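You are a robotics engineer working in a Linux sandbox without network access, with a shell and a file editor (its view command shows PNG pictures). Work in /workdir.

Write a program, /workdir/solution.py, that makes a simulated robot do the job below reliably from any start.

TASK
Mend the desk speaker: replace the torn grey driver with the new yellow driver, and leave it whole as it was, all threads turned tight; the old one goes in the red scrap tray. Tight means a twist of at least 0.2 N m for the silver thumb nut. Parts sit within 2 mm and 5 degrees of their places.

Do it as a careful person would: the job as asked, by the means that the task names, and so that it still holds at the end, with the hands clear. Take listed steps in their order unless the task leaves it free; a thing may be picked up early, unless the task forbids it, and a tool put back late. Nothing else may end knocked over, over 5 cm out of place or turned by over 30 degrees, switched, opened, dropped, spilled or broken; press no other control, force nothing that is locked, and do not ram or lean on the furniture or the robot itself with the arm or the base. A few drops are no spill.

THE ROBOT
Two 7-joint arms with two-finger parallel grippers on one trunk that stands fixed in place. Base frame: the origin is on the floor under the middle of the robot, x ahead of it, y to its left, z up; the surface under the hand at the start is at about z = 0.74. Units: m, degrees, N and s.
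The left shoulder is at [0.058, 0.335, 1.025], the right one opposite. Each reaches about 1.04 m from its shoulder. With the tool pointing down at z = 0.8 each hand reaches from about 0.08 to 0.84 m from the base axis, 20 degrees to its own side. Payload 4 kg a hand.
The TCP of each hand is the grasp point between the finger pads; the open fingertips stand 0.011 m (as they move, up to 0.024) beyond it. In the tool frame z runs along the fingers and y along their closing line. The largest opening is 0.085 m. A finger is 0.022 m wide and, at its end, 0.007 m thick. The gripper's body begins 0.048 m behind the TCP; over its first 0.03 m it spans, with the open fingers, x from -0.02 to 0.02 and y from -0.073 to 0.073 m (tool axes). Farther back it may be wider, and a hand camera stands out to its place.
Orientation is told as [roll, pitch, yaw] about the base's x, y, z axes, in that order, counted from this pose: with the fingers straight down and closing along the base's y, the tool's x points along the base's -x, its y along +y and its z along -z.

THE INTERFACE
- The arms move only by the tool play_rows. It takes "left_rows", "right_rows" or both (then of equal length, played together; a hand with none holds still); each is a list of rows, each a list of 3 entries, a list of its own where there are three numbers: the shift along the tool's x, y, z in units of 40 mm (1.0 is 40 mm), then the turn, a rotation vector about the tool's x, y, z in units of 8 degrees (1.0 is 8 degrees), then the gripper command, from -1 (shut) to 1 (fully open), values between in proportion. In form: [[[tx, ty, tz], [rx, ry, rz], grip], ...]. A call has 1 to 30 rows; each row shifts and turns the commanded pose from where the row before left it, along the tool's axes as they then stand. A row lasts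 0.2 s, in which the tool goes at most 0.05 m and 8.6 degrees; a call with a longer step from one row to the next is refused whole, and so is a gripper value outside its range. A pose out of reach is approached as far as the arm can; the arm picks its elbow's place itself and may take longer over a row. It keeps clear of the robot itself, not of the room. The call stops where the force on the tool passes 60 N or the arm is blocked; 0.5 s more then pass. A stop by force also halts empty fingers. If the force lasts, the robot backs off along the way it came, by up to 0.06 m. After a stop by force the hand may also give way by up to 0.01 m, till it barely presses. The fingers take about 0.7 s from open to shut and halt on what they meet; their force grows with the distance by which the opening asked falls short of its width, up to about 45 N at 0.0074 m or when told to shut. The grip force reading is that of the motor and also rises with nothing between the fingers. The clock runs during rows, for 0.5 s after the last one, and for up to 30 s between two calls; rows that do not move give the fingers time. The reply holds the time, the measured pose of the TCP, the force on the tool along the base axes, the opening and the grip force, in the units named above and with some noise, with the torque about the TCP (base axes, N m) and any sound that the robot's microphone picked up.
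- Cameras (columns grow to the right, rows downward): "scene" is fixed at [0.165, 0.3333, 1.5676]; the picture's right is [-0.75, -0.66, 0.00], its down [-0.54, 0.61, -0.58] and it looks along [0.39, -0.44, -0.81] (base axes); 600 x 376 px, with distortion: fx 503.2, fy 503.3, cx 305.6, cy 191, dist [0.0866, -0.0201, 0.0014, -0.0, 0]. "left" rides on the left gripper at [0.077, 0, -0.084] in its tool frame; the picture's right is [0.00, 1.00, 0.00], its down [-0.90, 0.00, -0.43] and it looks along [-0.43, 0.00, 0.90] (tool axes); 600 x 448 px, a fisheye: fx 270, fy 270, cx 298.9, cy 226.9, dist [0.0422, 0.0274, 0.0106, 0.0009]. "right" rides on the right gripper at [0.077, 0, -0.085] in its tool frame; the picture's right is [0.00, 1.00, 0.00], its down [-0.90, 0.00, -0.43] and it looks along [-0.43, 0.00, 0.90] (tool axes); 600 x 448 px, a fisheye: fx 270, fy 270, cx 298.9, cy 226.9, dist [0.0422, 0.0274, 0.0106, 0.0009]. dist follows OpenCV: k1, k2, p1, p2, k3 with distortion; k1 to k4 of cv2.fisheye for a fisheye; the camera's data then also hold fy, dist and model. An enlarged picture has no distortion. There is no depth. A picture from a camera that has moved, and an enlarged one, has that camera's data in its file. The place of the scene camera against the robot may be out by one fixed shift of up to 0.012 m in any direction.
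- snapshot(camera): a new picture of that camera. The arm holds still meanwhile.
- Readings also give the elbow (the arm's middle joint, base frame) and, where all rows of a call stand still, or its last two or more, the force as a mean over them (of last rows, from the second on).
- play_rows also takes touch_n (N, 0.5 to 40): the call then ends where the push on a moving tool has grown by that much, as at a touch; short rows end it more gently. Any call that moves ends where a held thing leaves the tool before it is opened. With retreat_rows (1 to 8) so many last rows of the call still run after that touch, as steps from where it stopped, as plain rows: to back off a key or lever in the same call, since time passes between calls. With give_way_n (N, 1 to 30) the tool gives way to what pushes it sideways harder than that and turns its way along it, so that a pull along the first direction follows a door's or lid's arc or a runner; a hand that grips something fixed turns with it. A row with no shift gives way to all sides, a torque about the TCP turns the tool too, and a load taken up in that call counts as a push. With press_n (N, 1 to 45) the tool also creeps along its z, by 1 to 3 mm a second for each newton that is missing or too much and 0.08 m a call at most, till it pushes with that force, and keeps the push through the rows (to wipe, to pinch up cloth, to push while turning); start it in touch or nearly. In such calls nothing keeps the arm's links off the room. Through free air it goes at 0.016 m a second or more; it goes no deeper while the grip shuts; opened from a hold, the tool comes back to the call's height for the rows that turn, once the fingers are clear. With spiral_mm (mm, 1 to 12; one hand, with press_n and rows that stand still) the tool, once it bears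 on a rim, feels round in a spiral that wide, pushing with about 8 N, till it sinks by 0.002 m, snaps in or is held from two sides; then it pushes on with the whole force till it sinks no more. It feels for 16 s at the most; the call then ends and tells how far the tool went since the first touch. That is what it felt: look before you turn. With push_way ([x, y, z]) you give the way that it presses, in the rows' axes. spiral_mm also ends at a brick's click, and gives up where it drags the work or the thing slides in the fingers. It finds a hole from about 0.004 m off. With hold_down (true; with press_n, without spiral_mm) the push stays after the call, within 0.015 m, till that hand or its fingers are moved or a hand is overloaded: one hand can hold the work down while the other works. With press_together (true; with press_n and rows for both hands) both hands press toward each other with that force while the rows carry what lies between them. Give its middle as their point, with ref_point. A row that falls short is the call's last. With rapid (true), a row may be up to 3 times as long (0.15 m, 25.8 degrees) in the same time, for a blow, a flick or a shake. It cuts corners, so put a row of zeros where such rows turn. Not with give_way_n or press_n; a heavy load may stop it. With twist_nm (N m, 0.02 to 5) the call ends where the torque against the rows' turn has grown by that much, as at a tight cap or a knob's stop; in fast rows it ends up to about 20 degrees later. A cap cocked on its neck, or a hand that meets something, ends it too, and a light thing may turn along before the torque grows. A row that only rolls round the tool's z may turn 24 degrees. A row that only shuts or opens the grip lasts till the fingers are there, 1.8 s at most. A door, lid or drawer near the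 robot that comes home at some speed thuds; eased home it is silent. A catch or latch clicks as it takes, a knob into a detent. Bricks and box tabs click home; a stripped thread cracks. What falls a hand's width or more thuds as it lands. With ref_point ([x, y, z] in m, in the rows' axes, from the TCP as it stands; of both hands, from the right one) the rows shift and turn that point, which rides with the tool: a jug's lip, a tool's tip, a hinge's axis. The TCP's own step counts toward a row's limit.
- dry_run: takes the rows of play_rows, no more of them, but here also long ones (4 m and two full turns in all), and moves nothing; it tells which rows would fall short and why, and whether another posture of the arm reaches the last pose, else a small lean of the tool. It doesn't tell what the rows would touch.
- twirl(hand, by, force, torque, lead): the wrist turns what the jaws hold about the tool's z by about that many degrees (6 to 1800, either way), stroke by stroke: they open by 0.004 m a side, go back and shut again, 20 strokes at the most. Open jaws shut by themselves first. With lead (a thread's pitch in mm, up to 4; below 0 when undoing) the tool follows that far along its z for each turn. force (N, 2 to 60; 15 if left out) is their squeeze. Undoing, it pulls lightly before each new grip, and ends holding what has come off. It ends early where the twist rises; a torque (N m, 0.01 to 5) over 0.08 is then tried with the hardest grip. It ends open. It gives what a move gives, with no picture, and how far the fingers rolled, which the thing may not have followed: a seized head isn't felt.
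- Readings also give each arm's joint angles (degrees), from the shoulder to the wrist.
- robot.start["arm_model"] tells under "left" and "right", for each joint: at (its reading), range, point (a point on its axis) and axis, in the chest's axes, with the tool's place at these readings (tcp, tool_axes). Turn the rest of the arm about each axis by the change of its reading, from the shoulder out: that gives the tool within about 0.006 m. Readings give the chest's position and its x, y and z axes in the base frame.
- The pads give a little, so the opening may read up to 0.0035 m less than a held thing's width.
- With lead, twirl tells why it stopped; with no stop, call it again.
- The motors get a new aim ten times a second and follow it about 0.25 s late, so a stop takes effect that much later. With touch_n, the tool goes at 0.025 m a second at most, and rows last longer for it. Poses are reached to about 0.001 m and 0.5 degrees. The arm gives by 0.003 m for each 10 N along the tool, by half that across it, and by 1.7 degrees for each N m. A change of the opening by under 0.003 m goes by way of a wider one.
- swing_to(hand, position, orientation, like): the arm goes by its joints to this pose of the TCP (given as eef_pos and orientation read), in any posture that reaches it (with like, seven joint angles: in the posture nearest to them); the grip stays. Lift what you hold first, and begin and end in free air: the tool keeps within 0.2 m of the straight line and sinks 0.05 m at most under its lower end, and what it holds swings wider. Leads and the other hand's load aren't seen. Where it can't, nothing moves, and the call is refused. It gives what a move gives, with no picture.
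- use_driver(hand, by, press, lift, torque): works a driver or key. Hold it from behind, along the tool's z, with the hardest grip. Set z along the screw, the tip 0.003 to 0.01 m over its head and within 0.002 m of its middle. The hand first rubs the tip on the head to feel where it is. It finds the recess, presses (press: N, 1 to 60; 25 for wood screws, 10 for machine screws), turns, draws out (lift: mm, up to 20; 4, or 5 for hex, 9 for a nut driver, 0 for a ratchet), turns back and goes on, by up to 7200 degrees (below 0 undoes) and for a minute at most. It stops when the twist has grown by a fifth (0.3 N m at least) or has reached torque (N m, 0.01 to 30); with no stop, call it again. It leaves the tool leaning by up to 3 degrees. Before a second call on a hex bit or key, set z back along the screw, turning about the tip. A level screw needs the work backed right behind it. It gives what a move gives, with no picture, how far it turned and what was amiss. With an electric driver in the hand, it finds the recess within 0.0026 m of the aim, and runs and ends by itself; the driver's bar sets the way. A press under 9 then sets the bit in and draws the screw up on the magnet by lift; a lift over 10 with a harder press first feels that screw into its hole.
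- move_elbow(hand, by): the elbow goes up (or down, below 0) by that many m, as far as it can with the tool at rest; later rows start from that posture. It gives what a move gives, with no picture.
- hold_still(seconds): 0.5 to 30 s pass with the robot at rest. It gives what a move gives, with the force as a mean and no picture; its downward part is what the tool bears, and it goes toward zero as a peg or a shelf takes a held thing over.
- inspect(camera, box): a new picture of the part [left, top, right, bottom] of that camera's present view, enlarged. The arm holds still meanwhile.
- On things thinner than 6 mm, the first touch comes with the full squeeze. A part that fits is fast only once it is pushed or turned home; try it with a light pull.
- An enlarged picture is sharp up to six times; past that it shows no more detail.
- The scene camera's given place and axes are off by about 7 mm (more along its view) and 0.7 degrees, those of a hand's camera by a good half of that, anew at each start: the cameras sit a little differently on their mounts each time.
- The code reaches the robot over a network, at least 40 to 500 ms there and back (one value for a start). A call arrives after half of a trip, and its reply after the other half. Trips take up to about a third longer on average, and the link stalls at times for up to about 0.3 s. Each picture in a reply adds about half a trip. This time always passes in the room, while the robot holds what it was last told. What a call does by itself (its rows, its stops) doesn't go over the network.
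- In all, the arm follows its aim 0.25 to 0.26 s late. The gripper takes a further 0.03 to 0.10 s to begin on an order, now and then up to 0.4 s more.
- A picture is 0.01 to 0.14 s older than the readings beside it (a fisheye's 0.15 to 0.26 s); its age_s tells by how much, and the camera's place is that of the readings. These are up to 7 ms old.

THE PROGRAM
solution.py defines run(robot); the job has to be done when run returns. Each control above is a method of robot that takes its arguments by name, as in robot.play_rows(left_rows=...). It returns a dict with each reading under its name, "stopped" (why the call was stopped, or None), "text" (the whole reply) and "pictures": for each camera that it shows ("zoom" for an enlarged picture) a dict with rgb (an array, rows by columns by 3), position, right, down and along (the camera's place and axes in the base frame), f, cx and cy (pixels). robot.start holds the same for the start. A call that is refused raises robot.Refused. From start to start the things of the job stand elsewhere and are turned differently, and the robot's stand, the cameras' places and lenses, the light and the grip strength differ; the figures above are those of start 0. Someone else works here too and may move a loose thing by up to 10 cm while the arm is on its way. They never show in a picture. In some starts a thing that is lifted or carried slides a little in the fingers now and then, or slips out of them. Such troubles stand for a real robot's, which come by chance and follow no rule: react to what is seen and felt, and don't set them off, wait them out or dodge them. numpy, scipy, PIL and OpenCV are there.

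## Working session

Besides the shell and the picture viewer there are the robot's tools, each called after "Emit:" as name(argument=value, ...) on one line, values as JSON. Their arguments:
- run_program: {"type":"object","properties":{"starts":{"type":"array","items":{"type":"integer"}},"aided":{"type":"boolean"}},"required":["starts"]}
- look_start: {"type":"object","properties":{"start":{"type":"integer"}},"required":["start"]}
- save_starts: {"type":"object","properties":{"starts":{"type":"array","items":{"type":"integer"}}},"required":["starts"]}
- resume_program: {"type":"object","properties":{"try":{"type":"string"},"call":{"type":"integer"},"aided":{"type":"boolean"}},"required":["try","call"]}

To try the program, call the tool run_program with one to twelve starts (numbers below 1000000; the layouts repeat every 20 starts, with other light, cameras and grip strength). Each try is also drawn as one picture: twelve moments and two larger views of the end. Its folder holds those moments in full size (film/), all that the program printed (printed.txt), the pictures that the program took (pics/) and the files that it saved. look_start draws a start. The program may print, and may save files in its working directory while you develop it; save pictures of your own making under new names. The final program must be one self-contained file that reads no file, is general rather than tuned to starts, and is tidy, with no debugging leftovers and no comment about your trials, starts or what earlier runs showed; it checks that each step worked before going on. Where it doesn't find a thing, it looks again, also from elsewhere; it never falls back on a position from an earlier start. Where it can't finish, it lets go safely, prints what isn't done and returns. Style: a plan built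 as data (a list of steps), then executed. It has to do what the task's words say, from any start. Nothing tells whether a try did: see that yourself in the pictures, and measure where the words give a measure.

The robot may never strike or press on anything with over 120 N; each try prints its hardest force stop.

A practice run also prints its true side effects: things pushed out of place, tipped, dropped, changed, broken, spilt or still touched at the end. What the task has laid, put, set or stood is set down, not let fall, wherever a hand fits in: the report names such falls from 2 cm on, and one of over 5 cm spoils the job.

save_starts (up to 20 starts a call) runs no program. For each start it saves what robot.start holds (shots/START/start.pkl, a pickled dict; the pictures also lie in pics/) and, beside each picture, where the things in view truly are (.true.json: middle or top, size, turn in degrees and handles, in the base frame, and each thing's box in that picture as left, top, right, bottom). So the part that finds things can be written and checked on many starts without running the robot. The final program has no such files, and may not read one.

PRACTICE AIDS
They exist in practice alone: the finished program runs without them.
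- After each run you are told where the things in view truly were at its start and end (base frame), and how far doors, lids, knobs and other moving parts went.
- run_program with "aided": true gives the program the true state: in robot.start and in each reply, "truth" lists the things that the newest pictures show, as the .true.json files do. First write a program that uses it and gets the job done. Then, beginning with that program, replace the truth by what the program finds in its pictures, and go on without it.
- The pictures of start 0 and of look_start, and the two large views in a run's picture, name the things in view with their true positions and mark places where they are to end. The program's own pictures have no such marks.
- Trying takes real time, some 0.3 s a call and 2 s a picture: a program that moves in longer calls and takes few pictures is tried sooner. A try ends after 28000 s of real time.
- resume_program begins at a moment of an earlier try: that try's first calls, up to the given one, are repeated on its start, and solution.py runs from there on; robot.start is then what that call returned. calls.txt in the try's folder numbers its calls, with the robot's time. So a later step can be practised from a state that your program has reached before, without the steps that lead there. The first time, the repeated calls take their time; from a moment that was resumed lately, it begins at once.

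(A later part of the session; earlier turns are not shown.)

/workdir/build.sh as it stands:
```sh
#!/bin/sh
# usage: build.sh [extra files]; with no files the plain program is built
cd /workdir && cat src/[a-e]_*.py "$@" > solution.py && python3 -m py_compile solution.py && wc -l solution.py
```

```bash
cd /workdir; cat src/e_job.py
```

```text
# ---------------------------------------------------------------- the job

HOLE, STUD_A, STUD_B = -0.024, 0.023, -0.071  # places along the cabinet
CRUISE = STUD_TOP + 0.02   # what is lowest on the hand travels at this height
LOOKOUT = TABLE + 0.3
HOME = (0.55, -0.25, 1.1)  # a place in free air at which the upper arm leans well forward
STOW = (0.33, 0.42, 1.08)  # where the left hand waits
HANDOVER = (0.42, -0.02, 0.99)
WIDE, CLOSE = (130, 30, 470, 370), (150, 80, 450, 380)
PITCH = 0.001 / 360        # rise of a nut for each degree
THREAD = 0.0061            # rise at which a nut leaves its thread
ELBOW_SWING = 0.0025       # how far the elbow swings along for each degree of a quick roll; a slow one barely moves it
STROKE = (-350, -190)      # yaws, counted from the bearing, between which a nut is turned
SPAN = STROKE[1] - STROKE[0]
HARD, LIGHT, AJAR = 0.0, 0.0225, 0.034  # openings asked of the fingers at a nut
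LOAD = 0.006               # aiming this much too low leans on a nut, so that the cabinet can't turn along
CHANCE, SIGHTED = 0.35, 0.38  # the score that anything may get, and the most by which one sighting counts above it
TIGHT = 0.24               # the twist that is asked for, and the reading's noise


@dataclass(eq=False)
class Part:
    name: str
    kind: Kind
    along: float            # its place along the cabinet
    seat: float             # height of its underside there
    fitted: bool = True     # whether it is on the cabinet
    pose: np.ndarray = None  # where it was last known to lie otherwise
    laid: bool = False      # whether it has been put down there on purpose
    lost: bool = False      # whether it has fallen or been moved from there
    tumbled: bool = False   # whether it may have turned over since it was last looked at
    raised: float = 0.0     # how far a nut stands above its seat

    @property
    def width(self):
        return self.kind.size[1]

    @property
    def drop(self):
        """How far its underside hangs below the TCP."""
        return self.kind.grip + fingertip(self.width)

    @property
    def hover(self):
        """How far the TCP is above its underside when the fingertips are level with its top."""
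        return self.kind.size[2] + fingertip(self.width)


def make_parts():
    return {part.name: part for part in (
        Part("clamp plate", PLATE, HOLE, TABLE + 0.078),
        Part("grille", GRILLE, HOLE, TABLE + 0.082),
        Part("inner nut", NUT, STUD_A, TABLE + 0.1),
        Part("outer nut", NUT, STUD_B, TABLE + 0.1),
        Part("inner washer", WASHER, STUD_A, TABLE + 0.091),
        Part("outer washer", WASHER, STUD_B, TABLE + 0.091),
        Part("old driver", OLD_DRIVER, HOLE, TABLE + 0.042),
        Part("new driver", NEW_DRIVER, HOLE, TABLE + 0.042, fitted=False))}


class Job:
    def __init__(self, robot):
        self.robot = robot
        self.hand, self.left = Hand(robot, "right", robot.start), Hand(robot, "left", robot.start)
        self.parts, self.bench = make_parts(), Bench()
        self.mount = np.zeros(6)
        self.cabinet = self.tray = self.across = None
        self.held = None              # the part in the right hand,
        self.grasp = None             # its place in the tool's axes
        self.hang = None              # and how far it hangs below the TCP
        self.misses = []              # places and ways in which a fallen part wasn't caught
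        self.bad_plots = []           # places on the mat that the arm didn't reach
        self.last_drag = np.zeros(3)

    # ---- what is where

    def on_cabinet(self, along, z):
        return np.array([*(self.cabinet[:2] + along * heading(self.cabinet[5])), z, 0, 0, self.cabinet[5]])

    def seat(self, part):
        return self.on_cabinet(part.along, part.seat + np.clip(part.raised, 0, THREAD))

    def lying(self, but=None):
        return [part for part in self.parts.values()
                if part.pose is not None and not part.lost and part not in (but, self.held)]

    def boxes(self, but=None):
        """Poses and sizes of the known things on the bench."""
        return [(self.cabinet, CABINET.size), (self.tray, TRAY.size),
                (self.on_cabinet(HOLE, TABLE), (0.125, 0.06, 0.091)),
                *((self.on_cabinet(stud, TABLE), (0.026, 0.026, 0.115)) for stud in (STUD_A, STUD_B)),
                *((part.pose, np.add(part.kind.size, (0.03, 0.03, 0)) if part.kind is NEW_DRIVER else part.kind.size)
                  for part in self.lying(but))]

    def fixtures(self):
        """The cabinet with what is on it and the tray's walls, more finely than their boxes."""
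        walls = [(np.array([*(self.tray[:2] + 0.058 * heading(yaw)), TABLE, 0, 0, yaw]), (0.004, 0.12, 0.03))
                 for yaw in self.tray[5] + np.arange(0, 360, 90)]
        return [(self.cabinet, CABINET.size), *walls,
                *((self.on_cabinet(stud, TABLE), (0.009, 0.009, STUD_TOP - TABLE)) for stud in (STUD_A, STUD_B)),
                *((self.seat(part), part.kind.size) for part in self.parts.values() if part.fitted)]

    def crosswise(self):
        """The yaw at which the fingers close across the cabinet; always the same one of the two."""
        self.across = nearest(self.cabinet[5], bearing(self.cabinet) - 245 if self.across is None else self.across, 180)
        return self.across

    def yaw_at(self, pose, part, wish):
        """The yaw at which the hand has the most room for a part at a pose."""
        if part.kind.symmetry:
            return nearest(pose[5], np.clip(pose[5], bearing(pose) - 255, bearing(pose) - 250), 180)
        return self.bench.best_yaw(self.boxes(part), part.kind, pose, wish)

    # ---- looking

    def held_pose(self):
        return np.array([*(self.hand.position + self.hand.tool @ self.grasp), 0, 0, self.hand.yaw])

    def look(self, box=None):
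        """A picture without what the hand holds."""
        held = [(self.held_pose(), np.add(self.held.kind.size, (0.008, 0.008, 0)))] if self.held else []
        return self.hand.view(box).without(held, self.mount)

    def map_bench(self, view):
        self.bench.update(view.without([(self.cabinet, (0.2, 0.11, 0.1))], self.mount), self.mount)

    def spot(self, view, kind, around, reach, floor=TABLE, but=None):
        """The pose of a thing of this kind near a place, or None. Parts laid aside don't count, but for one."""
        for pose, score in search(view, self.mount, kind, around, reach, floor):
            twin = any(part.kind is kind and part.laid and apart(part.pose, pose) < 0.01 for part in self.lying(but))
            if score > (0.45 if kind is CABINET else 0.62) and not twin:
                spread = (0.005, 0.005, 0, 0, 0, 4 * bool(kind.symmetry))
                pose, _, share = fit([view], kind.outline, pose, spread, self.mount)
                if share > (0.3 if kind is TRAY else 0.5):
                    return pose
        return None

    def measure(self, view, kind, pose):
        """The pose of an upright thing that is known within a few millimetres, and how much of its outline shows."""
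        spread = (0.003, 0.003, 0, 0, 0, 2.5 * bool(kind.symmetry))
        pose, _, share = fit([view], kind.outline, pose, spread, self.mount, reaches=(0.003, 0.0015, 0.001))
        return pose, share

    def vantages(self, around):
        """Views from above round a place, one after another."""
        for x, y, yaw in ((0.47, 0, -185), (0.5, -0.15, -330), (0.47, 0.15, -260), (0.39, 0, -330), (0.4, -0.12, -250),
                          (0.5, 0.1, -185), (0.39, 0.08, -320), (0.5, -0.1, -185)):
            xy = np.array([x, np.clip(around[1] + y, max(self.bench.edge, -0.42), 0.12)])
            self.travel(xy, LOOKOUT, bearing(xy) + yaw)
            yield self.look()

    def circuit(self, around):
        """Views toward a place from all sides, one after another."""
        for side in range(180, 540, 45):
            eye = around[:2] + 0.19 * heading(bearing(around) + side)
            yaw = np.clip(nearest(side + 180, -250), -345, -160)
            xy = eye + LENS[0] * heading(bearing(eye) + yaw)
            xy = np.clip(xy, (0.28, max(self.bench.edge, -0.45)), (0.65, 0.18))
            xy = SHOULDER + np.clip(apart(xy, SHOULDER), 0.3, 0.68) * heading(bearing(xy))
            self.travel(xy, np.interp(xy[0], (0.42, 0.55), (LOOKOUT - 0.08, LOOKOUT)), bearing(xy) + yaw)
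            view = self.look()
            self.map_bench(view)
            yield view

    def find(self, kinds, around, earlier=()):
        """Look down from one vantage after another until these kinds of thing are all seen."""
        found, views = {}, []
        for newest in self.vantages(around):
            views.append(newest)
            for kind in kinds:
                for view in (newest, *earlier):
                    if found.get(kind) is None:
                        found[kind] = self.spot(view, kind, newest.tcp, 0.42)
            if all(pose is not None for pose in found.values()):
                return [found[kind] for kind in kinds], views
        raise Trouble(f"the {' and the '.join(kind.name for kind in kinds if found[kind] is None)} can't be found")

    def sight_cabinet(self, view):
        """Bring the cabinet's pose up to date from a close view."""
        view = view.without([(self.on_cabinet(HOLE, CABINET_TOP), (0.124, 0.06, 0.021)),
                             (self.on_cabinet(STUD_A, CABINET_TOP), (0.026, 0.026, 0.05))], self.mount)
        for spread, reaches in ((0.003, (0.003, 0.0015, 0.001)), (0.01, (0.012, 0.008, 0.004, 0.002, 0.001))):
            pose, _, share = fit([view], CABINET.outline, self.cabinet, (spread, spread, 0, 0, 0, 500 * spread),
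                                 self.mount, reaches=reaches)
            if share > 0.65:
                self.cabinet = pose
                return
        raise Trouble("the cabinet isn't where it was")

    # ---- moving

    def take_posture(self):
        """Bring the shoulder round if it leans backward; it would run into its stop as the elbow comes inboard."""
        hand = self.hand
        if hand.read("joint angles")[1] < 0:
            hand.play(hand.line(z=HOME[2], lean=0, tilt=0, cant=0))
            hand.swing(HOME, -210, (10, 35, 0, 65, 0, 80, -40))

    def mind_elbow(self, ahead=0.0):
        """Raise the elbow if it is swung out past the mat, or would be after going some way toward the wall."""
        hand = self.hand
        outboard = (hand.elbow[:2] - SHOULDER) @ heading(bearing(hand.aim) - 90)
        if outboard > 0.03 and hand.elbow[1] - ahead < self.bench.edge:
            hand.raise_elbow()

    def turn_to(self, yaw):
        """Roll the hand to a yaw; outward only as far at a time as the elbow has room."""
        hand = self.hand
        self.mind_elbow()
        while abs(yaw - hand.yaw) > 1:
            room = hand.elbow[1] - self.bench.edge + 0.05
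            hand.move(hand.roll(min(yaw, hand.yaw + max(room / ELBOW_SWING, 15))), trust=0)
            self.mind_elbow()

    def travel(self, xy, z, yaw, tilt=0):
        """Go up, over the work and down to a pose, and come to rest there. Only inward turns are quick."""
        self.take_posture()
        hand, rows = self.hand, []
        self.mind_elbow(max(hand.aim[1] - xy[1], 0) + max(yaw - hand.yaw, 0) * ELBOW_SWING / 3)
        cruise = CRUISE + (self.hang if self.held else 0.024)
        if hand.tilt or hand.cant:
            rows += hand.line(z=max(hand.aim[2], cruise), step=0.02)
        if hand.aim[2] < cruise - 0.002 or rows:
            rows += hand.line(z=cruise, lean=lean_for(hand.aim, cruise), tilt=0, cant=0, step=0.035)
        if hand.yaw - yaw > 45 + 160 * apart(xy, hand.aim):
            rows += hand.roll(yaw + bearing(hand.aim) - bearing(xy))
        rows += hand.line(xy, max(z, cruise), yaw, lean_for(xy, max(z, cruise)))
        if z < cruise:
            rows += hand.line(z=z, lean=lean_for(xy, z), tilt=tilt, step=0.022)
        hand.move(rows + hand.wait(3))

    def holds(self, part):
        return self.hand.gap > 0.008 if part.lost else part.width - 0.004 < self.hand.gap < part.width + 0.002

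    def above_seat(self, part, yaw):
        self.travel(self.seat(part), CRUISE + 0.024, yaw)
        view = self.look(CLOSE)
        self.sight_cabinet(view)
        return view

    def above_lying(self, part, wish):
        """Bring the open hand over a part on the bench, following it if it has been shifted."""
        for _ in range(3):
            guess = part.pose
            self.travel(guess, guess[2] + part.hover + 0.028, self.yaw_at(guess, part, wish))
            seen = self.spot(self.look(CLOSE), part.kind, guess, 0.04, guess[2], part)
            if seen is None:
                break
            part.pose = np.array([*seen[:5], nearest(seen[5], self.hand.yaw, 180)])
            if apart(seen, guess) < 0.015 and not (part.kind.symmetry and abs(part.pose[5] - self.hand.yaw) > 10):
                return
        part.lost = True
        raise Trouble(f"the {part.name} isn't where it was seen")

    def lower_over(self, part, pose, yaw):
        """Let the open fingers down round a part, feeling for anything in the way."""
        hand = self.hand
        hand.move(hand.line(pose, pose[2] + part.hover + 0.006, yaw, step=0.02), trust=0.5)
        if hand.play(hand.line(pose, pose[2] + part.drop, step=0.005), touch_n=6):
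            raise Trouble(f"the fingers met something over the {part.name}")

    def fetch(self, part):
        """Take a part from wherever it is, and lift it clear."""
        hand = self.hand
        hand.opening = part.width + SLACK
        if part.fitted:
            self.above_seat(part, self.crosswise())
            pose, yaw = self.seat(part), self.crosswise()
        else:
            self.above_lying(part, self.crosswise())
            pose, yaw = part.pose, part.pose[5] if part.kind.symmetry else hand.yaw
        self.lower_over(part, pose, yaw)
        self.lift(part, pose)

    def lift(self, part, pose, sag=0.0):
        """Close on a part; one on the cabinet is drawn off it gently. A slanting one hangs lower by its sag."""
        hand = self.hand
        hand.move(hand.wait(1, HARD), trust=0)
        if not self.holds(part):
            raise Trouble(f"the fingers haven't closed on the {part.name}")
        self.held, self.grasp, self.hang = part, (pose[:3] - hand.position) @ hand.tool * (1, 0, 1), part.drop + sag
        if pose[2] > TABLE + 0.04:
            low, high = hand.aim[2], max(STUD_TOP + 0.003 + self.hang, hand.aim[2] + 0.01)
            stop = hand.play(hand.line(z=high, step=0.005) + hand.wait(3), touch_n=9)
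            if (stop or hand.read("ft_force")[2] < -5) and self.holds(part):
                hand.play(hand.line(z=low, step=0.003), touch_n=20)
                self.held = None
                raise Trouble(f"the {part.name} sticks")
        part.fitted, part.laid, part.pose = False, False, pose
        part.raised = THREAD if part.kind is NUT else 0.0
< truncated lines 293-543 >
..."Hand one end of a flat part to the left hand, which gives it half a turn, and take it back."""
        hand, left = self.hand, self.left
        self.fetch(part)
        self.travel(HANDOVER, HANDOVER[2], -270)
        hand.move(hand.wait(3), trust=1.0)
        end, level = hand.aim + hand.tool @ self.grasp + (0, part.kind.size[0] / 2, part.kind.size[2] / 2), hand.aim[2]
        posture, left.opening = left.read("joint angles"), 0.035
        try:
            left.move(left.line(end + (0, 0.07, 0), end[2], cant=-90) + left.wait(5), trust=1.0)
            left.move(left.line(end, end[2], step=0.005), touch_n=6)
            left.move(left.wait(1, HARD), trust=0)
            if left.gap < part.kind.size[2] / 2:
                raise Trouble(f"the left hand hasn't closed on the {part.name}")
            hand.move(hand.wait(1, 0.085) + hand.line(z=level + 0.07, step=0.02), trust=0)
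            left.move(left.roll(left.yaw + 180, step=12) + left.wait(2), trust=0)
            hand.move(hand.line(z=level - 0.002, step=0.005), trust=0, touch_n=6)
            hand.move(hand.wait(1, HARD), trust=0)
        finally:
            left.play(left.wait(1, 0.035))
            left.play([left.row(left.aim + (0, 0.025, 0), left.axes) for _ in range(4)])
            left.swing(STOW, 0, posture)
        self.check_held()
        self.lay_aside()

    def face_up(self, grille):
        """See to it that a grille that has fallen lies face up again."""
        for _ in range(3):
            if not self.face_down(grille):
                grille.tumbled = False
                return
            self.turn_over(grille)
        raise Trouble("the grille doesn't come face up")

    # ---- turning nuts

    def reach_nut(self, nut, end):
        """Bring the open fingers round a nut on its stud, unless they are there."""
        hand = self.hand
        if apart(hand.aim, self.seat(nut)) > 0.004 or hand.aim[2] > STUD_TOP + nut.drop:
            hand.opening = nut.width + SLACK
            self.above_seat(nut, bearing(self.seat(nut)) + STROKE[end])
            self.lower_over(nut, self.seat(nut), hand.yaw)

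    def grip_nut(self, nut, by, opening):
        """Close on a nut with room in the wrist to turn it by some degrees."""
        hand, seat = self.hand, self.seat(nut)
        low, high = bearing(seat) + np.array(STROKE)
        if not low - 5 < hand.yaw + by < high + 5:
            hand.move(hand.wait(1, AJAR) + hand.line(seat, seat[2] + nut.drop), trust=0)
            self.turn_to(high if by < 0 else low)
        if hand.opening != opening:
            hand.move(hand.wait(1, opening), trust=0.15)
        if not self.holds(nut):
            raise Trouble(f"the fingers haven't closed on the {nut.name}")

    def stroke(self, nut, by, opening=LIGHT, **options):
        """Turn a nut by some degrees, below 0 down its thread. Tells whether the turn ended early."""
        hand, pressing = self.hand, "press_n" in options
        self.grip_nut(nut, by, opening)
        start = hand.yaw
        rows = hand.roll(start + by, 0 if pressing else by * PITCH)
        stop = hand.play(rows, trust=1.0 if pressing else 0.15, **options)
        nut.raised += (hand.yaw - start) * PITCH
        return bool(stop)

    def lean_on(self, depth):
        self.hand.move(self.hand.line(z=self.hand.aim[2] - depth, step=0.002), trust=0)

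    def comes_off(self):
        """A light pull, bit by bit: whether the gripped nut follows it."""
        hand = self.hand
        hand.move(hand.wait(1, HARD), trust=0)
        low = hand.position[2]
        for _ in range(8):
            hand.move(hand.line(z=hand.aim[2] + 0.002) + hand.wait(3), trust=0)
            if hand.read("ft_force")[2] < -4.5:
                break
            if hand.position[2] > low + 0.004:
                return True
        hand.move(hand.line(z=hand.aim[2] - 0.002), trust=0)
        return False

    def bear(self, nut):
        """Turn a nut down until the twist rises. Gives the degrees that this took."""
        self.reach_nut(nut, 1)
        start = nut.raised
        for _ in range(22):
            if self.stroke(nut, -SPAN, twist_nm=0.08):
                turn, nut.raised = (start - nut.raised) / PITCH, 0.0
                return turn
        raise Trouble(f"the {nut.name} doesn't come to bear")

    def ease(self, nut, by):
        """Turn a nut back by some degrees and let go of it."""
        count = int(np.ceil(by / SPAN))
        for _ in range(count):
            self.stroke(nut, by / count, HARD)
        self.hand.move(self.hand.wait(1, AJAR))

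    # ---- the steps

    def stow_left_hand(self):
        self.left.move(self.left.line(STOW, STOW[2]))

    def survey(self):
        """Find the cabinet, the tray and the new driver, and map the free mat."""
        starts = [View(self.robot.start["pictures"][hand.side], hand.position, hand.tool, hand.gap)
                  for hand in (Hand(self.robot, side, self.robot.start) for side in ("left", "right"))]
        around = self.spot(starts[1], CABINET, starts[1].tcp, 0.45)
        (self.cabinet, self.tray, self.parts["new driver"].pose), views = self.find(
            [CABINET, TRAY, NEW_DRIVER], starts[1].tcp if around is None else around, starts)
        for view in starts + views:
            self.map_bench(view)

    def calibrate(self):
        """Learn how the camera sits on the hand, from views of the cabinet from several sides."""
        views = []
        for along, z, yaw in ((0, 0.27, -185), (STUD_B, 0.16, -160), (0, 0.22, -250), (STUD_A, 0.156, STROKE[0])):
            xy = self.cabinet[:2] + along * heading(self.cabinet[5])
            self.travel(xy, TABLE + z, bearing(xy) + yaw)
            views.append(self.look(WIDE))
        pose, mount, share = fit(views, CABINET.outline, self.cabinet, (0.01, 0.01, 0, 0, 0, 3), np.zeros(6),
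                                 mount_spread=(0.004, 0.004, 0.006, 0.5, 0.5, 0.5),
                                 reaches=(0.012, 0.008, 0.005, 0.003, 0.002, 0.001, 0.001))
        if share < 0.75:
            raise Trouble("the views of the cabinet don't agree")
        self.cabinet, self.mount = pose, mount

    def unscrew(self, nut):
        """Break a nut loose, turn it off its stud and lay it aside."""
        hand = self.hand
        if nut.fitted:
            self.reach_nut(nut, 0)
            self.map_bench(self.look())
            self.grip_nut(nut, SPAN, HARD)
            self.lean_on(LOAD)
            hand.move(hand.roll(hand.yaw + 60, step=12), trust=0)
            self.lean_on(-LOAD)
            nut.raised += 60 * PITCH
            self.stroke(nut, SPAN - 60)
            for _ in range(24):
                self.stroke(nut, SPAN)
                if nut.raised > THREAD - 0.0003 and self.comes_off():
                    break
            else:
                raise Trouble(f"the {nut.name} doesn't come off")
            self.lift(nut, np.array([*self.seat(nut)[:2], hand.position[2] - nut.drop, 0, 0, 0]))
            self.lay_aside()
        self.remove(nut)

    def remove(self, part):
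        if not part.laid:
            self.fetch(part)
            self.map_bench(self.look())
            self.lay_aside()

    def scrap(self, part):
        """Put a part into the tray, and see that it lies there."""
        if not part.laid or apart(part.pose, self.tray) > 0.03:
            self.fetch(part)
            self.put_in_tray(part)
        self.travel(part.pose, CRUISE + 0.024, self.hand.yaw)
        view = self.look()
        tray = self.spot(view, TRAY, part.pose, 0.05)
        seen = self.spot(view, part.kind, part.pose, 0.05, TABLE + 0.004, part)
        if tray is None or seen is None or apart(seen, tray) > 0.04:
            part.lost = True
            raise Trouble(f"the {part.name} isn't seen in the tray")

    def put_in_tray(self, part):
        """Set the held part down in the middle of the tray, following that if it has been shifted."""
        hand = self.hand
        for _ in range(3):
            goal = self.tray + (0, 0, 0.004, 0, 0, 0)
            boxes = [box for box in self.boxes() if box[0] is not self.tray]
            yaw = self.bench.best_yaw([*boxes, (self.tray, (0.12, 0.12, 0))], part.kind, goal, hand.yaw)
            self.travel(goal, CRUISE + part.drop, yaw)
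            self.check_held()
            seen = self.spot(self.look(), TRAY, goal, 0.15)
            self.tray = self.find([TRAY], goal)[0][0] if seen is None else seen
            if apart(self.tray, goal) < 0.025:
                break
        else:
            raise Trouble("the tray isn't where it was seen")
        z = goal[2] + part.drop + 0.016
        outward = part.drop * np.sin(np.radians(lean_for(self.tray, z))) * heading(bearing(self.tray))
        hand.move(hand.line(self.tray[:2] - outward) + hand.line(z=z, lean=lean_for(self.tray, z), step=0.022))
        self.set_down(goal)

    def sits(self, part):
        """Whether a part is seen in its place on the cabinet."""
        view = self.above_seat(part, self.hand.yaw)
        seen, share = self.measure(view, part.kind, self.seat(part))
        return share > 0.3 and apart(seen, self.seat(part)) < 0.003

    def check(self, part):
        if not self.sits(part):
            raise Trouble(f"the {part.name} doesn't look seated")

    def install(self, part):
        if not (part.fitted and self.sits(part)):
            self.fetch(part)
            self.insert(part, self.crosswise())
            self.let_go()
            self.check(part)

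    def start_nut(self, nut):
        """Set a nut on its stud and turn it until the thread holds it."""
        hand = self.hand
        if nut.fitted:
            self.reach_nut(nut, 1)
        else:
            self.fetch(nut)
            self.insert(nut, bearing(self.seat(nut)) + STROKE[1])
            self.held = None
        for _ in range(3):
            for _ in range(4):
                self.stroke(nut, -120, press_n=3)
            if not self.comes_off():
                return
            nut.raised = THREAD
            hand.play(hand.line(z=nut.seat + THREAD + nut.drop - 0.002, step=0.002), touch_n=3)
        raise Trouble(f"the thread doesn't take the {nut.name}")

    def run_down(self, nut):
        """Turn a nut down to just short of its washer; alone it would tip the plate."""
        self.reach_nut(nut, 1)
        while nut.raised > 0.001:
            if self.stroke(nut, -SPAN, twist_nm=0.08):
                nut.raised = 0.0
                return self.ease(nut, 660)
        self.hand.move(self.hand.wait(1, AJAR))

    def level(self, outer, inner):
        """Bring both nuts close to bearing with the plate level; it rocks on the driver's rim.

        If the inner nut bears soon after the outer one was eased, it has been holding its end down.
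        """
        for _ in range(4):
            self.bear(outer)
            self.ease(outer, 220)
            turn = self.bear(inner)
            self.ease(inner, 45 if turn > 100 else 440)
            if 100 < turn < 800:
                return
        raise Trouble("the plate doesn't come level")

    def tighten(self, nut):
        """Turn a nut home in small steps, reading the twist after each."""
        hand, twists = self.hand, [0.0, 0.0]
        self.bear(nut)
        self.grip_nut(nut, -110, HARD)
        self.lean_on(LOAD)
        while len(twists) < 24 and twists[1] < TIGHT + 0.08:
            hand.move(hand.roll(hand.yaw - 5) + hand.wait(2), trust=0)
            twists = sorted([*twists, hand.read("wrist_torque")[2]], reverse=True)
        self.lean_on(-LOAD / 2)
        hand.move(hand.wait(1, AJAR))
        if twists[1] < TIGHT:
            raise Trouble(f"the {nut.name} doesn't get tight")

    def withdraw(self):
        """Take the empty hand up, clear of the work."""
        hand = self.hand
        if self.held:
            hand.play(hand.line(z=TABLE + self.held.drop - 0.002, step=0.005), touch_n=3)
            self.let_go()
        self.travel(hand.aim, LOOKOUT, hand.yaw)

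    # ---- when a step fails

    def free_hand(self):
        """Get back to an empty hand and a fresh picture of the bench."""
        hand = self.hand
        hand.follow(1.0)
        if self.held and not self.holds(self.held):
            self.held.pose, self.held.lost, self.held.laid = np.array([*hand.position[:2], TABLE, 0, 0, 0]), True, False
            self.held = None
        if not self.held:
            hand.play(hand.wait(1, min(hand.gap + SLACK, 0.085)))
        if self.cabinet is not None:
            with suppress(Trouble):  # a fallen part may hide its marks
                (self.cabinet,), views = self.find([CABINET], self.cabinet)
                self.map_bench(views[-1])
        if self.held:
            self.lay_aside()

    def recover(self):
        """Get back to an empty hand, with every part either on the cabinet or upright on the mat."""
        self.free_hand()
        for part in self.parts.values():
            if part.lost:
                self.retrieve(part)
            if part.tumbled:
                self.face_up(part)

    def give_up(self):
        """Put down what is held and take the hand away, as far as that can be done."""
        for action in (self.free_hand, self.withdraw):
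            try:
                action()
            except (Trouble, self.robot.Refused) as trouble:
                print(f"While stopping: {trouble}")


ATTEMPTS = 10
PLAN = [
    (Job.stow_left_hand,),
    (Job.survey,),
    (Job.calibrate,),
    (Job.unscrew, "inner nut"),
    (Job.unscrew, "outer nut"),
    (Job.remove, "inner washer"),
    (Job.remove, "outer washer"),
    (Job.remove, "grille"),
    (Job.remove, "clamp plate"),
    (Job.scrap, "old driver"),
    (Job.install, "new driver"),
    (Job.install, "clamp plate"),
    (Job.install, "grille"),
    (Job.install, "inner washer"),
    (Job.install, "outer washer"),
    (Job.start_nut, "inner nut"),
    (Job.run_down, "inner nut"),
    (Job.start_nut, "outer nut"),
    (Job.level, "outer nut", "inner nut"),
    (Job.tighten, "outer nut"),
    (Job.tighten, "inner nut"),
    (Job.check, "inner nut"),
    (Job.check, "outer nut"),
    (Job.withdraw,),
]


def describe(action, *names):
    return f"{action.__name__.replace('_', ' ')} {' and '.join(names)}".strip()


def perform(job, action, *names):
    """Do one step, with a fresh look before each further attempt. Tells whether it worked."""
    for attempt in range(ATTEMPTS):
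        try:
            if attempt:
                job.recover()
            action(job, *(job.parts[name] for name in names))
            return True
        except (Trouble, job.robot.Refused) as trouble:
            print(f"{describe(action, *names)}: {trouble}")
    return False


def run(robot):
    job = Job(robot)
    for index, step in enumerate(PLAN):
        if not perform(job, *step):
            job.give_up()
            print("Not done: " + "; ".join(describe(*left) for left in PLAN[index:]))
            return
    print("The speaker is mended.")
```

```bash
cd /workdir; cp -r src bak/src_056; ./build.sh; cp solution.py bak/solution_056.py; ./build.sh dev/hook.py; cat dev/hook.py; sed -n 293,545p src/e_job.py
```

```text
1765 solution.py
1847 solution.py


# ---- development hook
import pickle, sys, time as _time
np.set_printoptions(precision=4, suppress=True, linewidth=190)
_N=[0]; _TRUTH=[[]]; _LOG=open('log.txt','w'); _T0=_time.time(); _print=print; _SIM=[0]
def log(*a): _print(*a,file=_LOG,flush=True)
def print(*a): _print('%.0f'%_SIM[0],*a); log('##',*a)
class Spy:
    def __init__(s,r): s._r=r; s.start=r.start; s.Refused=r.Refused; _TRUTH[0]=r.start.get('truth',[])
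    def __getattr__(s,k):
        f=getattr(s._r,k)
        def g(**kw):
            _N[0]+=1; r=f(**kw); _SIM[0]=r.get('time',_SIM[0])
            if r.get('truth'): _TRUTH[0]=r['truth']
            return r
        return g
def _who(skip=('move','look','circuit','_view2','_play2','_fit2','view','play','_search2','_rec2')):
    f=sys._getframe(1)
    while f.f_code.co_name in skip: f=f.f_back
    return f.f_code.co_name
_play=Hand.play
def _play2(s,rows,trust=0.3,tag=None,**o):
    aim,axes=s.aim.copy(),s.axes.copy(); out=_play(s,rows,trust,**o); l=s.reply
    log('%3d %-10s %6.1f'%(_N[0],(tag or _who())[:10],l['time']),s.position,'y%.0f'%s.yaw,'e',np.round((s.position-aim)*1e3,1),np.round(Rotation.from_matrix(s.tool@axes.T).as_rotvec(degrees=True),1),'F',s.read('ft_force'),'T',s.read('wrist_torque')[2],'g',s.gap,s.read('grasp_force'),'J',np.round(s.read('joint angles')).astype(int).tolist(),'el',np.round(s.read('elbow'),2).tolist(),'STOP '+out.split(':',1)[-1][:60] if out else '',l.get('sound') or '')
    tail=l['text'][l['text'].find('chest axes'):].split('\n')[1:]
    tail=[t for t in tail if t.strip() and 'so far' not in t and not t.startswith('stopped') and 'picture' not in t]
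    if tail: log('      >',' | '.join(tail)[:300])
    return out
Hand.play=_play2
_view=Hand.view
def _view2(s,box=None,tag=None):
    v=_view(s,box); tag='%03d_%s'%(_N[0],tag or _who()); v.name=tag; v.truth=_TRUTH[0]; j=_JOB[0]
    pickle.dump(dict(pic=v.data,truth=_TRUTH[0],last={k:x for k,x in s.reply.items() if k!='pictures'},mount=j and j.mount,cabinet=j and j.cabinet,held=j and j.held and (j.held.name,j.held_pose()),step=_STEP[0]),open('z_%s.pkl'%tag,'wb'))
    log('      view',tag,'lens',np.round((np.array(v.data['position'])-v.position)*1e3,1))
    return v
Hand.view=_view2
_JOB=[None]; _STEP=['']
_NAMES={'cabinet':'cabinet','scrap tray':'red scrap','new driver':'yellow driver','old driver':'grey driver','clamp plate':'clamp','grille':'grille','washer':'rubber washer','thumb nut':'silver thumb'}
def true_of(name,near=None):
    c=[t for t in _TRUTH[0] if name in t['name'] and 'centre' in t]
    if near is not None: c.sort(key=lambda t:np.linalg.norm(np.array(t['centre'][:2])-near[:2]))
    return c[0] if c else None
_fit=fit
def _fit2(views,outline,pose,*a,**k):
    p,m,s=_fit(views,outline,pose,*a,**k)
    if _who()=='recognise': return p,m,s
    kind=[x for x in (CABINET,TRAY,NEW_DRIVER,OLD_DRIVER,PLATE,GRILLE,WASHER,NUT) if x.outline is outline]; kind=kind[0].name if kind else '?'
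    t=true_of(_NAMES.get(kind,'?'),p)
    log('      fit',getattr(views[-1],'name',''),kind,p,'moved',np.round((p-pose)[:3]*1e3,1),'share %.2f'%s,*(('err',np.round((p[:2]-t['centre'][:2])*1e3,1),'z',t['foot_top_z'][0],'yaw',t['yaw'],'tilt',t['tilt']) if t else ()),*(('mount',m) if len(views)>2 else ()))
    return p,m,s
fit=_fit2
_search=search
def _search2(view,mount,kind,*a,**k):
    f=_search(view,mount,kind,*a,**k); log('      search',kind.name,[(np.round(p[:2],3).tolist(),round(float(s),2)) for p,s in f]); return f
search=_search2
_rec=recognise
def _rec2(view,mount,kind,places):
    t0=_time.time(); s,p=_rec(view,mount,kind,places); t=true_of(_NAMES[kind.name],places.mean(0) if p is None else p)
    pickle.dump(dict(kind=kind.name,places=places.astype(np.float32)),open('r_%s.pkl'%view.name,'wb'))
    near=t and abs(np.array(t['centre'][:2])-places.mean(0)[:2]).max()<np.ptp(places[:,:2],axis=0).max()/2
    log('      RECOG',view.name,kind.name,'%.2f'%s,p if s>.4 else '',*(('TRUE',t['centre'],t['yaw'],t['tilt']) if near else ()),'%.1fs'%(_time.time()-t0))
    return s,p
recognise=_rec2
_strays=Bench.strays
def _strays2(s,view,mount,boxes,c):
    f=_strays(s,view,mount,boxes,c); pickle.dump(dict(boxes=boxes,bench=(s.mat,s.bare,s.ever_bare)),open('b_%s.pkl'%view.name,'wb')); log('      strays',[np.round(p[:2],3).tolist() for p in f]); return f
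Bench.strays=_strays2
if 'Job' in globals():
    _init=Job.__init__
    def _init2(s,robot): _init(s,Spy(robot)); _JOB[0]=s
    Job.__init__=_init2
    _perform=perform
    def perform(job,*step):
        _STEP[0]=describe(*step); log('==',_STEP[0],'sim %.0f real %.0f'%(_SIM[0],_time.time()-_T0)); ok=_perform(job,*step)
        pickle.dump({k:v for k,v in dict(mount=job.mount,cabinet=job.cabinet,tray=job.tray,parts={n:(p.fitted,p.pose,p.laid,p.raised) for n,p in job.parts.items()},bench=(job.bench.mat,job.bench.bare,job.bench.ever_bare),call=_N[0]).items()},open('s_%03d.pkl'%_N[0],'wb'))
        return ok
_raise=Hand.raise_elbow
def _raise2(s):
    p,a,t=s.position,s.tool,s.reply['time']; _raise(s); l=s.reply
    log('%3d %-10s %6.1f'%(_N[0],'ELBOW',l['time']),s.position,'y%.0f'%s.yaw,'e',np.round((s.position-p)*1e3,1),np.round(Rotation.from_matrix(s.tool@a.T).as_rotvec(degrees=True),1),'F',s.read('ft_force'),'T',s.read('wrist_torque')[2],'g',s.gap,s.read('grasp_force'),'J',np.round(s.read('joint angles')).astype(int).tolist(),'el',np.round(s.read('elbow'),2).tolist(),l['stopped'] or '',l['text'][l['text'].find('chest axes'):].split('\n')[1:][:2])
Hand.raise_elbow=_raise2
        self.check_held()

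    def check_held(self):
        if not self.holds(self.held):
            raise Trouble(f"the {self.held.name} has left the fingers")

    def set_down(self, pose):
        """Set the held part down by touch and let go of it."""
        hand, part = self.hand, self.held
        self.check_held()
        touched = hand.play(hand.line(z=pose[2] + part.drop - 0.016, step=0.003), touch_n=3)
        self.check_held()
        if not touched:
            raise Trouble(f"the {part.name} finds nothing to stand on")
        part.pose, part.laid = np.array([*self.held_pose()[:2], pose[2], 0, 0, hand.yaw]), True
        self.let_go()

    def let_go(self):
        hand, self.held = self.hand, None
        hand.move(hand.wait(1, hand.gap + SLACK) + hand.line(z=hand.aim[2] + 0.02, step=0.02))

    def lay_aside(self, tilt=0, later=()):
        """Lay the held part on free mat, leaving room to take it again and for those still to come off."""
        part = self.held
        queue = [other for other in self.parts.values()
                 if other is part or other.fitted and other.kind in (PLATE, GRILLE) and not part.lost]
        boxes = self.boxes() + [(plot, (0.04, 0.04, 0.01)) for plot in self.bad_plots]
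        offset = (turned(0, tilt) @ TOOL_DOWN @ self.grasp)[0] * bool(part.lost and part.kind.symmetry)
        stances = {(0, 0, 0), (tilt, offset, 0), *later}
        plots = self.bench.plots(boxes, [other.kind for other in queue], self.seat(part), self.hand.yaw, stances)
        plot = plots[queue.index(part)]
        if plot is None:
            raise Trouble(f"there is no room for the {part.name}")
        self.bad_plots.append(plot)
        self.travel(plot[:2] - offset * heading(plot[5]), TABLE + self.hang + 0.012, plot[5], tilt)
        self.bad_plots.pop()
        self.set_down(plot)

    def insert(self, part, yaw):
        """Bring the held part over its seat by sight, and down onto it by touch."""
        hand, rest = self.hand, self.seat(part)[2]
        for _ in range(3):
            self.travel(self.seat(part), STUD_TOP + 0.01 + part.drop, yaw)
            self.check_held()
            view = hand.view(CLOSE)
            seen, share = self.measure(view, part.kind, self.held_pose())
            seen = seen if share > 0.35 else self.held_pose()
            self.sight_cabinet(view.without([(seen, np.add(part.kind.size, (0.006, 0.006, 0)))], self.mount))
            xy = self.seat(part)[:2] + hand.position[:2] - seen[:2]
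            turn = nearest(self.cabinet[5] - seen[5], 0, 180) if part.kind.symmetry else 0
            mouth = TABLE + 0.075 if part.kind is NEW_DRIVER else STUD_TOP + 0.003
            rows = hand.line(xy, yaw=hand.yaw + turn) + hand.line(z=mouth + part.drop, step=0.01) + hand.wait()
            hand.move(rows, trust=0.8)
            hand.play(hand.line(xy, rest + part.drop - 0.004, step=0.004), touch_n=5)
            self.check_held()
            if self.held_pose()[2] > rest + 0.003:
                hand.play(hand.wait(), trust=1.0, press_n=6, spiral_mm=3)
                self.check_held()
            if abs(self.held_pose()[2] - rest) < 0.0025 and apart(hand.position, xy) < 0.0035:
                part.fitted, part.pose = True, None
                return
            hand.play(hand.line(z=mouth + part.drop, step=0.005), touch_n=9)
        raise Trouble(f"the {part.name} doesn't go into its place")

    # ---- fallen parts

    def hideouts(self, part, view):
        """Places where a lost part may be: what a view shows on open ground, and the things that it may lie on."""
        strays = self.bench.strays(view, self.mount, self.boxes(), part.kind.colour)
        strays.sort(key=lambda place: apart(place, part.pose))
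        flats = [other.pose for other in self.lying() if other.kind.symmetry]
        halves = [self.on_cabinet(along, TABLE) for along in (0.05, -0.05)]
        places = [part.pose, *strays[:6], self.tray, *halves, *flats]
        return [place for place in places if apart(place, part.pose) < 0.35]

    def resting_places(self, part, around, reach):
        """A grid round a place, at the heights at which a part would come to rest there."""
        steps = np.arange(-reach, reach, 0.0015)
        places = np.stack(np.meshgrid(around[0] + steps, around[1] + steps, TABLE), -1).reshape(-1, 3)
        free = self.bench.open_ground(self.boxes())[self.bench.cells(places)]
        free &= ~covers(self.tray, (0.126, 0.126), places) | covers(self.tray, (0.1, 0.1), places)
        others = [(self.seat(other) if other.fitted else other.pose, other.kind.size)
                  for other in self.parts.values() if other is not part]
        for pose, size in [(self.cabinet, CABINET.size), (self.tray, (0.12, 0.12, 0.004)), *others]:
            if size[1] > part.width:
                places[:, 2] = np.maximum(places[:, 2], (pose[2] + size[2]) * covers(pose, size, places))
            else:
                free &= ~covers(pose, np.multiply(size, 0.8), places)
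        return places[free]

    def examine(self, part, view, around, reach):
        """Enlarge a place in a view. Gives how well a lost part is seen there, and its pose."""
        places = self.resting_places(part, around, reach)
        places = places[view.shows(places, self.mount)]
        if not len(places):
            return 0.0, None
        corners = part.width * np.array(list(product((-0.6, 0.6), (-0.6, 0.6), (0, 1))))
        pixels = view.project(places[:, None] + corners, self.mount)
        box = np.clip([pixels.min((0, 1)), pixels.max((0, 1))], 0, view.rgb.shape[1::-1])
        return recognise(self.look(box.astype(int).ravel().tolist()), self.mount, part.kind, places)

    def hunt_round(self, part):
        """The pose of a lost round part, or None. It has to be seen from two sides; red on red counts little."""
        sightings, weight, best = [], 0.0, None
        for side, view in enumerate(self.circuit(part.pose)):
            places = [(pose, 0.015) for _, pose in leads(sightings)[:3]]
            places += [(place, 0.054) for place in self.hideouts(part, view)]
            for place, reach in places:
                score, pose = self.examine(part, view, place, reach)
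                if score > CHANCE:
                    doubt = 2 * CHANCE if part.kind is WASHER and covers(self.tray, (0.18, 0.18), pose) else CHANCE
                    worth = np.clip(score - doubt, 0.001, SIGHTED) / (1 + self.misses_at(pose) / 2)
                    sightings.append((worth, side, pose))
                    weight, best = leads(sightings)[0]
                if weight > 1.8 * SIGHTED:
                    return best
        return best if weight > SIGHTED else None

    def hunt_flat(self, part):
        """The pose of a lost flat part, or None."""
        views, steps = list(self.circuit(part.pose)), np.arange(-0.2, 0.2, 0.004)
        axes = part.pose[0] + steps, part.pose[1] + steps, TABLE + np.arange(-0.004, 0.16, 0.004)
        grid = np.stack(np.meshgrid(*axes, indexing="ij"), -1)
        ground = self.bench.open_ground(self.boxes())[self.bench.cells(grid)]
        score, pose = locate(views, self.mount, part.kind, grid, ground, self.cabinet)
        facing = [view for view in views if (view.position - pose[:3]) @ axes_of(pose)[:, 2] > 0.1]
        pose, _, share = fit(facing, part.kind.outline, pose, (0.002, 0.002, 0.002, 3, 3, 3), self.mount,
                             reaches=(0.003, 0.002, 0.0015))
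        if score + share < 0.88:
            return None
        lowest = placed(np.insert(part.kind.outline[:, :2], 2, 0, 1), pose)[:, 2].min()
        return pose + (0, 0, np.clip(TABLE - lowest, 0.0005, 0.002), 0, 0, 0)

    def hunt(self, part):
        """Look for a lost part from all sides of where it was lost; if that is in vain, round its seat next time."""
        self.hand.opening = 0.085
        pose = self.hunt_flat(part) if part.kind.symmetry else self.hunt_round(part)
        if pose is None:
            part.pose = self.seat(part)
            raise Trouble(f"the {part.name} can't be found")
        part.pose = pose
        return pose

    def misses_at(self, pose):
        """How often the hand has failed to take something at a place."""
        return sum(apart(place, pose) < 0.012 for place, _ in self.misses)

    def room(self, points):
        """How far each set of points keeps from everything on the bench; it matters less to brush a loose part."""
        known = [*self.boxes(), *((part.pose, part.kind.size) for part in self.parts.values() if part.lost)]
        unknown = self.bench.heights([(pose, (*size[:2], 0)) for pose, size in known])[self.bench.cells(points)]
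        beside = np.where(unknown > 0, (points[..., 2] - TABLE - unknown) / LEAFLET_SLOPE - 0.003, 1).min(-1)
        loose = room_for(points, [(part.pose, part.kind.size) for part in self.lying()])
        return np.min([room_for(points, self.fixtures()), beside, np.maximum(loose, 0.4 * loose)], 0)

    def best_way(self, ways):
        """Of these ways, the best untried one that the arm can reach, or None; and the room that it leaves."""
        ways = [way for way in ways if way.reachable and not any(way.resembles(tried) for _, tried in self.misses)]
        if not ways:
            return None, -1.0
        rooms = self.room(np.array([way.body() for way in ways]))
        costs = [0.01 * way.rank + 2e-5 * abs(way.yaw - self.crosswise()) for way in ways]
        best = np.argmax(100 * np.minimum(rooms, 0.003) + np.minimum(rooms, 0.015) - costs)
        return ways[best], rooms[best]

    def come_at(self, way, beyond):
        """Bring the fingers along their axis to a way's point, by touch. Gives how far they fall short."""
        hand = self.hand
        goal = way.tip - way.axes[:, 2] * fingertip(way.width)
        start, end = goal - 0.04 * way.axes[:, 2], goal + beyond * way.axes[:, 2]
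        hand.opening = way.opening
        self.travel(start, max(start[2], CRUISE + 0.024 + 0.06 * np.hypot(*way.axes[:2, 2])), way.yaw)
        hand.move(hand.line(lean=way.lean, tilt=way.tilt, cant=way.cant) + hand.wait(2))
        hand.play(hand.line(z=start[2], step=0.005) + hand.line(end, end[2], step=0.005), touch_n=6)
        return np.linalg.norm(goal - hand.position)

    def take_fallen(self, part, pose, way):
        """Take a fallen part in some way; it counts as a miss until the part is held."""
        self.misses.append((pose, way))
        if self.come_at(way, 0.002 if part.kind.symmetry else 0.0005) > 0.006:
            raise Trouble(f"the fingers met something over the {part.name}")
        slant = max(np.hypot(*axes_of(pose)[2, :2]), abs(heading(way.leaving)[1])) if part.kind.symmetry else 1.0
        self.lift(part, pose, (part.kind.size[0] / 2 + apart(way.tip, pose)) * slant)
        self.misses.clear()

    def drag(self, part, pose, plain):
        """Draw a part to where the plain way of taking it has room, with the shut fingertips pressed on it."""
        hand = self.hand
        shifts = np.array([(*(far * heading(way)), 0) for far in (0.035, 0.055) for way in range(0, 360, 15)])
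        rim = placed(np.insert(part.kind.outline[:, :2], 2, 0, 1), pose) * (1, 1, 0) + (0, 0, TABLE + 0.003)
        paths = self.room(rim + shifts[:, None, None] * np.linspace(0.25, 1, 4)[:, None, None]).min(1)
        rooms = self.room(plain.body() + shifts[:, None] + (0, 0, 0.002))
        distances = np.linalg.norm(pose[:2] + shifts[:, :2] - SHOULDER, axis=1)
        scores = np.minimum(rooms, 0.012) + 2 * np.minimum(paths, 0) - 0.3 * np.maximum(abs(distances - 0.48) - 0.14, 0)
        if self.misses_at(pose):
            scores -= 8 * np.maximum(shifts @ self.last_drag, 0)
        shift = self.last_drag = shifts[scores.argmax()]
        way, _ = self.best_way(pressing_ways(placed(np.array([0, 0, part.kind.size[2]]), pose) + 0.1 * shift))
        if way is None:
            raise Trouble(f"the fingers can't get at the {part.name}")
        self.misses.append((pose, way))
        if self.come_at(way, 0.008) < 0.015:
            hand.play(hand.line(hand.aim + shift, step=0.004), trust=1.0, press_n=3)
            part.pose = pose + (*shift, 0, 0, 0)
        hand.play(hand.line(z=hand.aim[2] + 0.02, lean=lean_for(hand.aim, hand.aim[2] + 0.03), step=0.01))

    def feel_at_seat(self, part):
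        """Take a part out and lay it aside, if it has fallen into its seat or is caught on the way there."""
        hand = self.hand
        hand.opening = min(0.085, 1.5 * part.width)
        seat = self.seat(part)
        self.travel(seat, CRUISE + 0.024, self.crosswise())
        hand.play(hand.line(seat, seat[2] + part.drop, step=0.005), touch_n=6)
        if hand.position[2] < seat[2] + part.drop + 0.008:
            hand.move(hand.wait(1, part.width - 0.008), trust=0)
            if hand.gap > part.width - 0.003:
                self.lift(part, seat)
                return self.lay_aside()
            hand.move(hand.wait(1, min(0.085, 1.5 * part.width)))

    def retrieve(self, part):
        """Find a lost part and lay it upright on the mat, turning it a part of the way at a time."""
        flat = bool(part.kind.symmetry)
        if not flat and apart(part.pose, self.seat(part)) < 0.06:
            self.feel_at_seat(part)
        for _ in range(10):
            pose = self.hunt(part)
            ways, tries = list((flat_ways if flat else round_ways)(part.kind, pose)), self.misses_at(pose)
            way, room = self.best_way(ways)
            if pose[2] < TABLE + 0.04 and (tries % 2 == 0 if room < -0.003 else tries % 3 == 2):
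                self.drag(part, pose, min(ways, key=lambda way: way.rank))
                continue
            if way is None:
                raise Trouble(f"the fingers can't get at the {part.name}")
            self.take_fallen(part, pose, way)
            self.lay_aside(way.leaving, () if flat else next_stances(pose, way))
            if flat or not pose[4]:
                part.lost, part.tumbled = False, part.kind is GRILLE
                return
        raise Trouble(f"the {part.name} doesn't get back onto the mat")

    def face_down(self, grille):
        """Whether the grille lies face down, as a slanting look along it tells."""
        self.hand.opening = 0.085
        self.above_lying(grille, self.hand.yaw)
        view = self.look(CLOSE)
        pose, _, _ = fit([view], GRILLE.outline, grille.pose, (0.003, 0.003, 0, 0, 0, 2), self.mount)
        return bars_sunk(view, self.mount, pose)

    def turn_over(self, part):
        """Hand one end of a flat part to the left hand, which gives it half a turn, and take it back."""
        hand, left = self.hand, self.left
        self.fetch(part)
```

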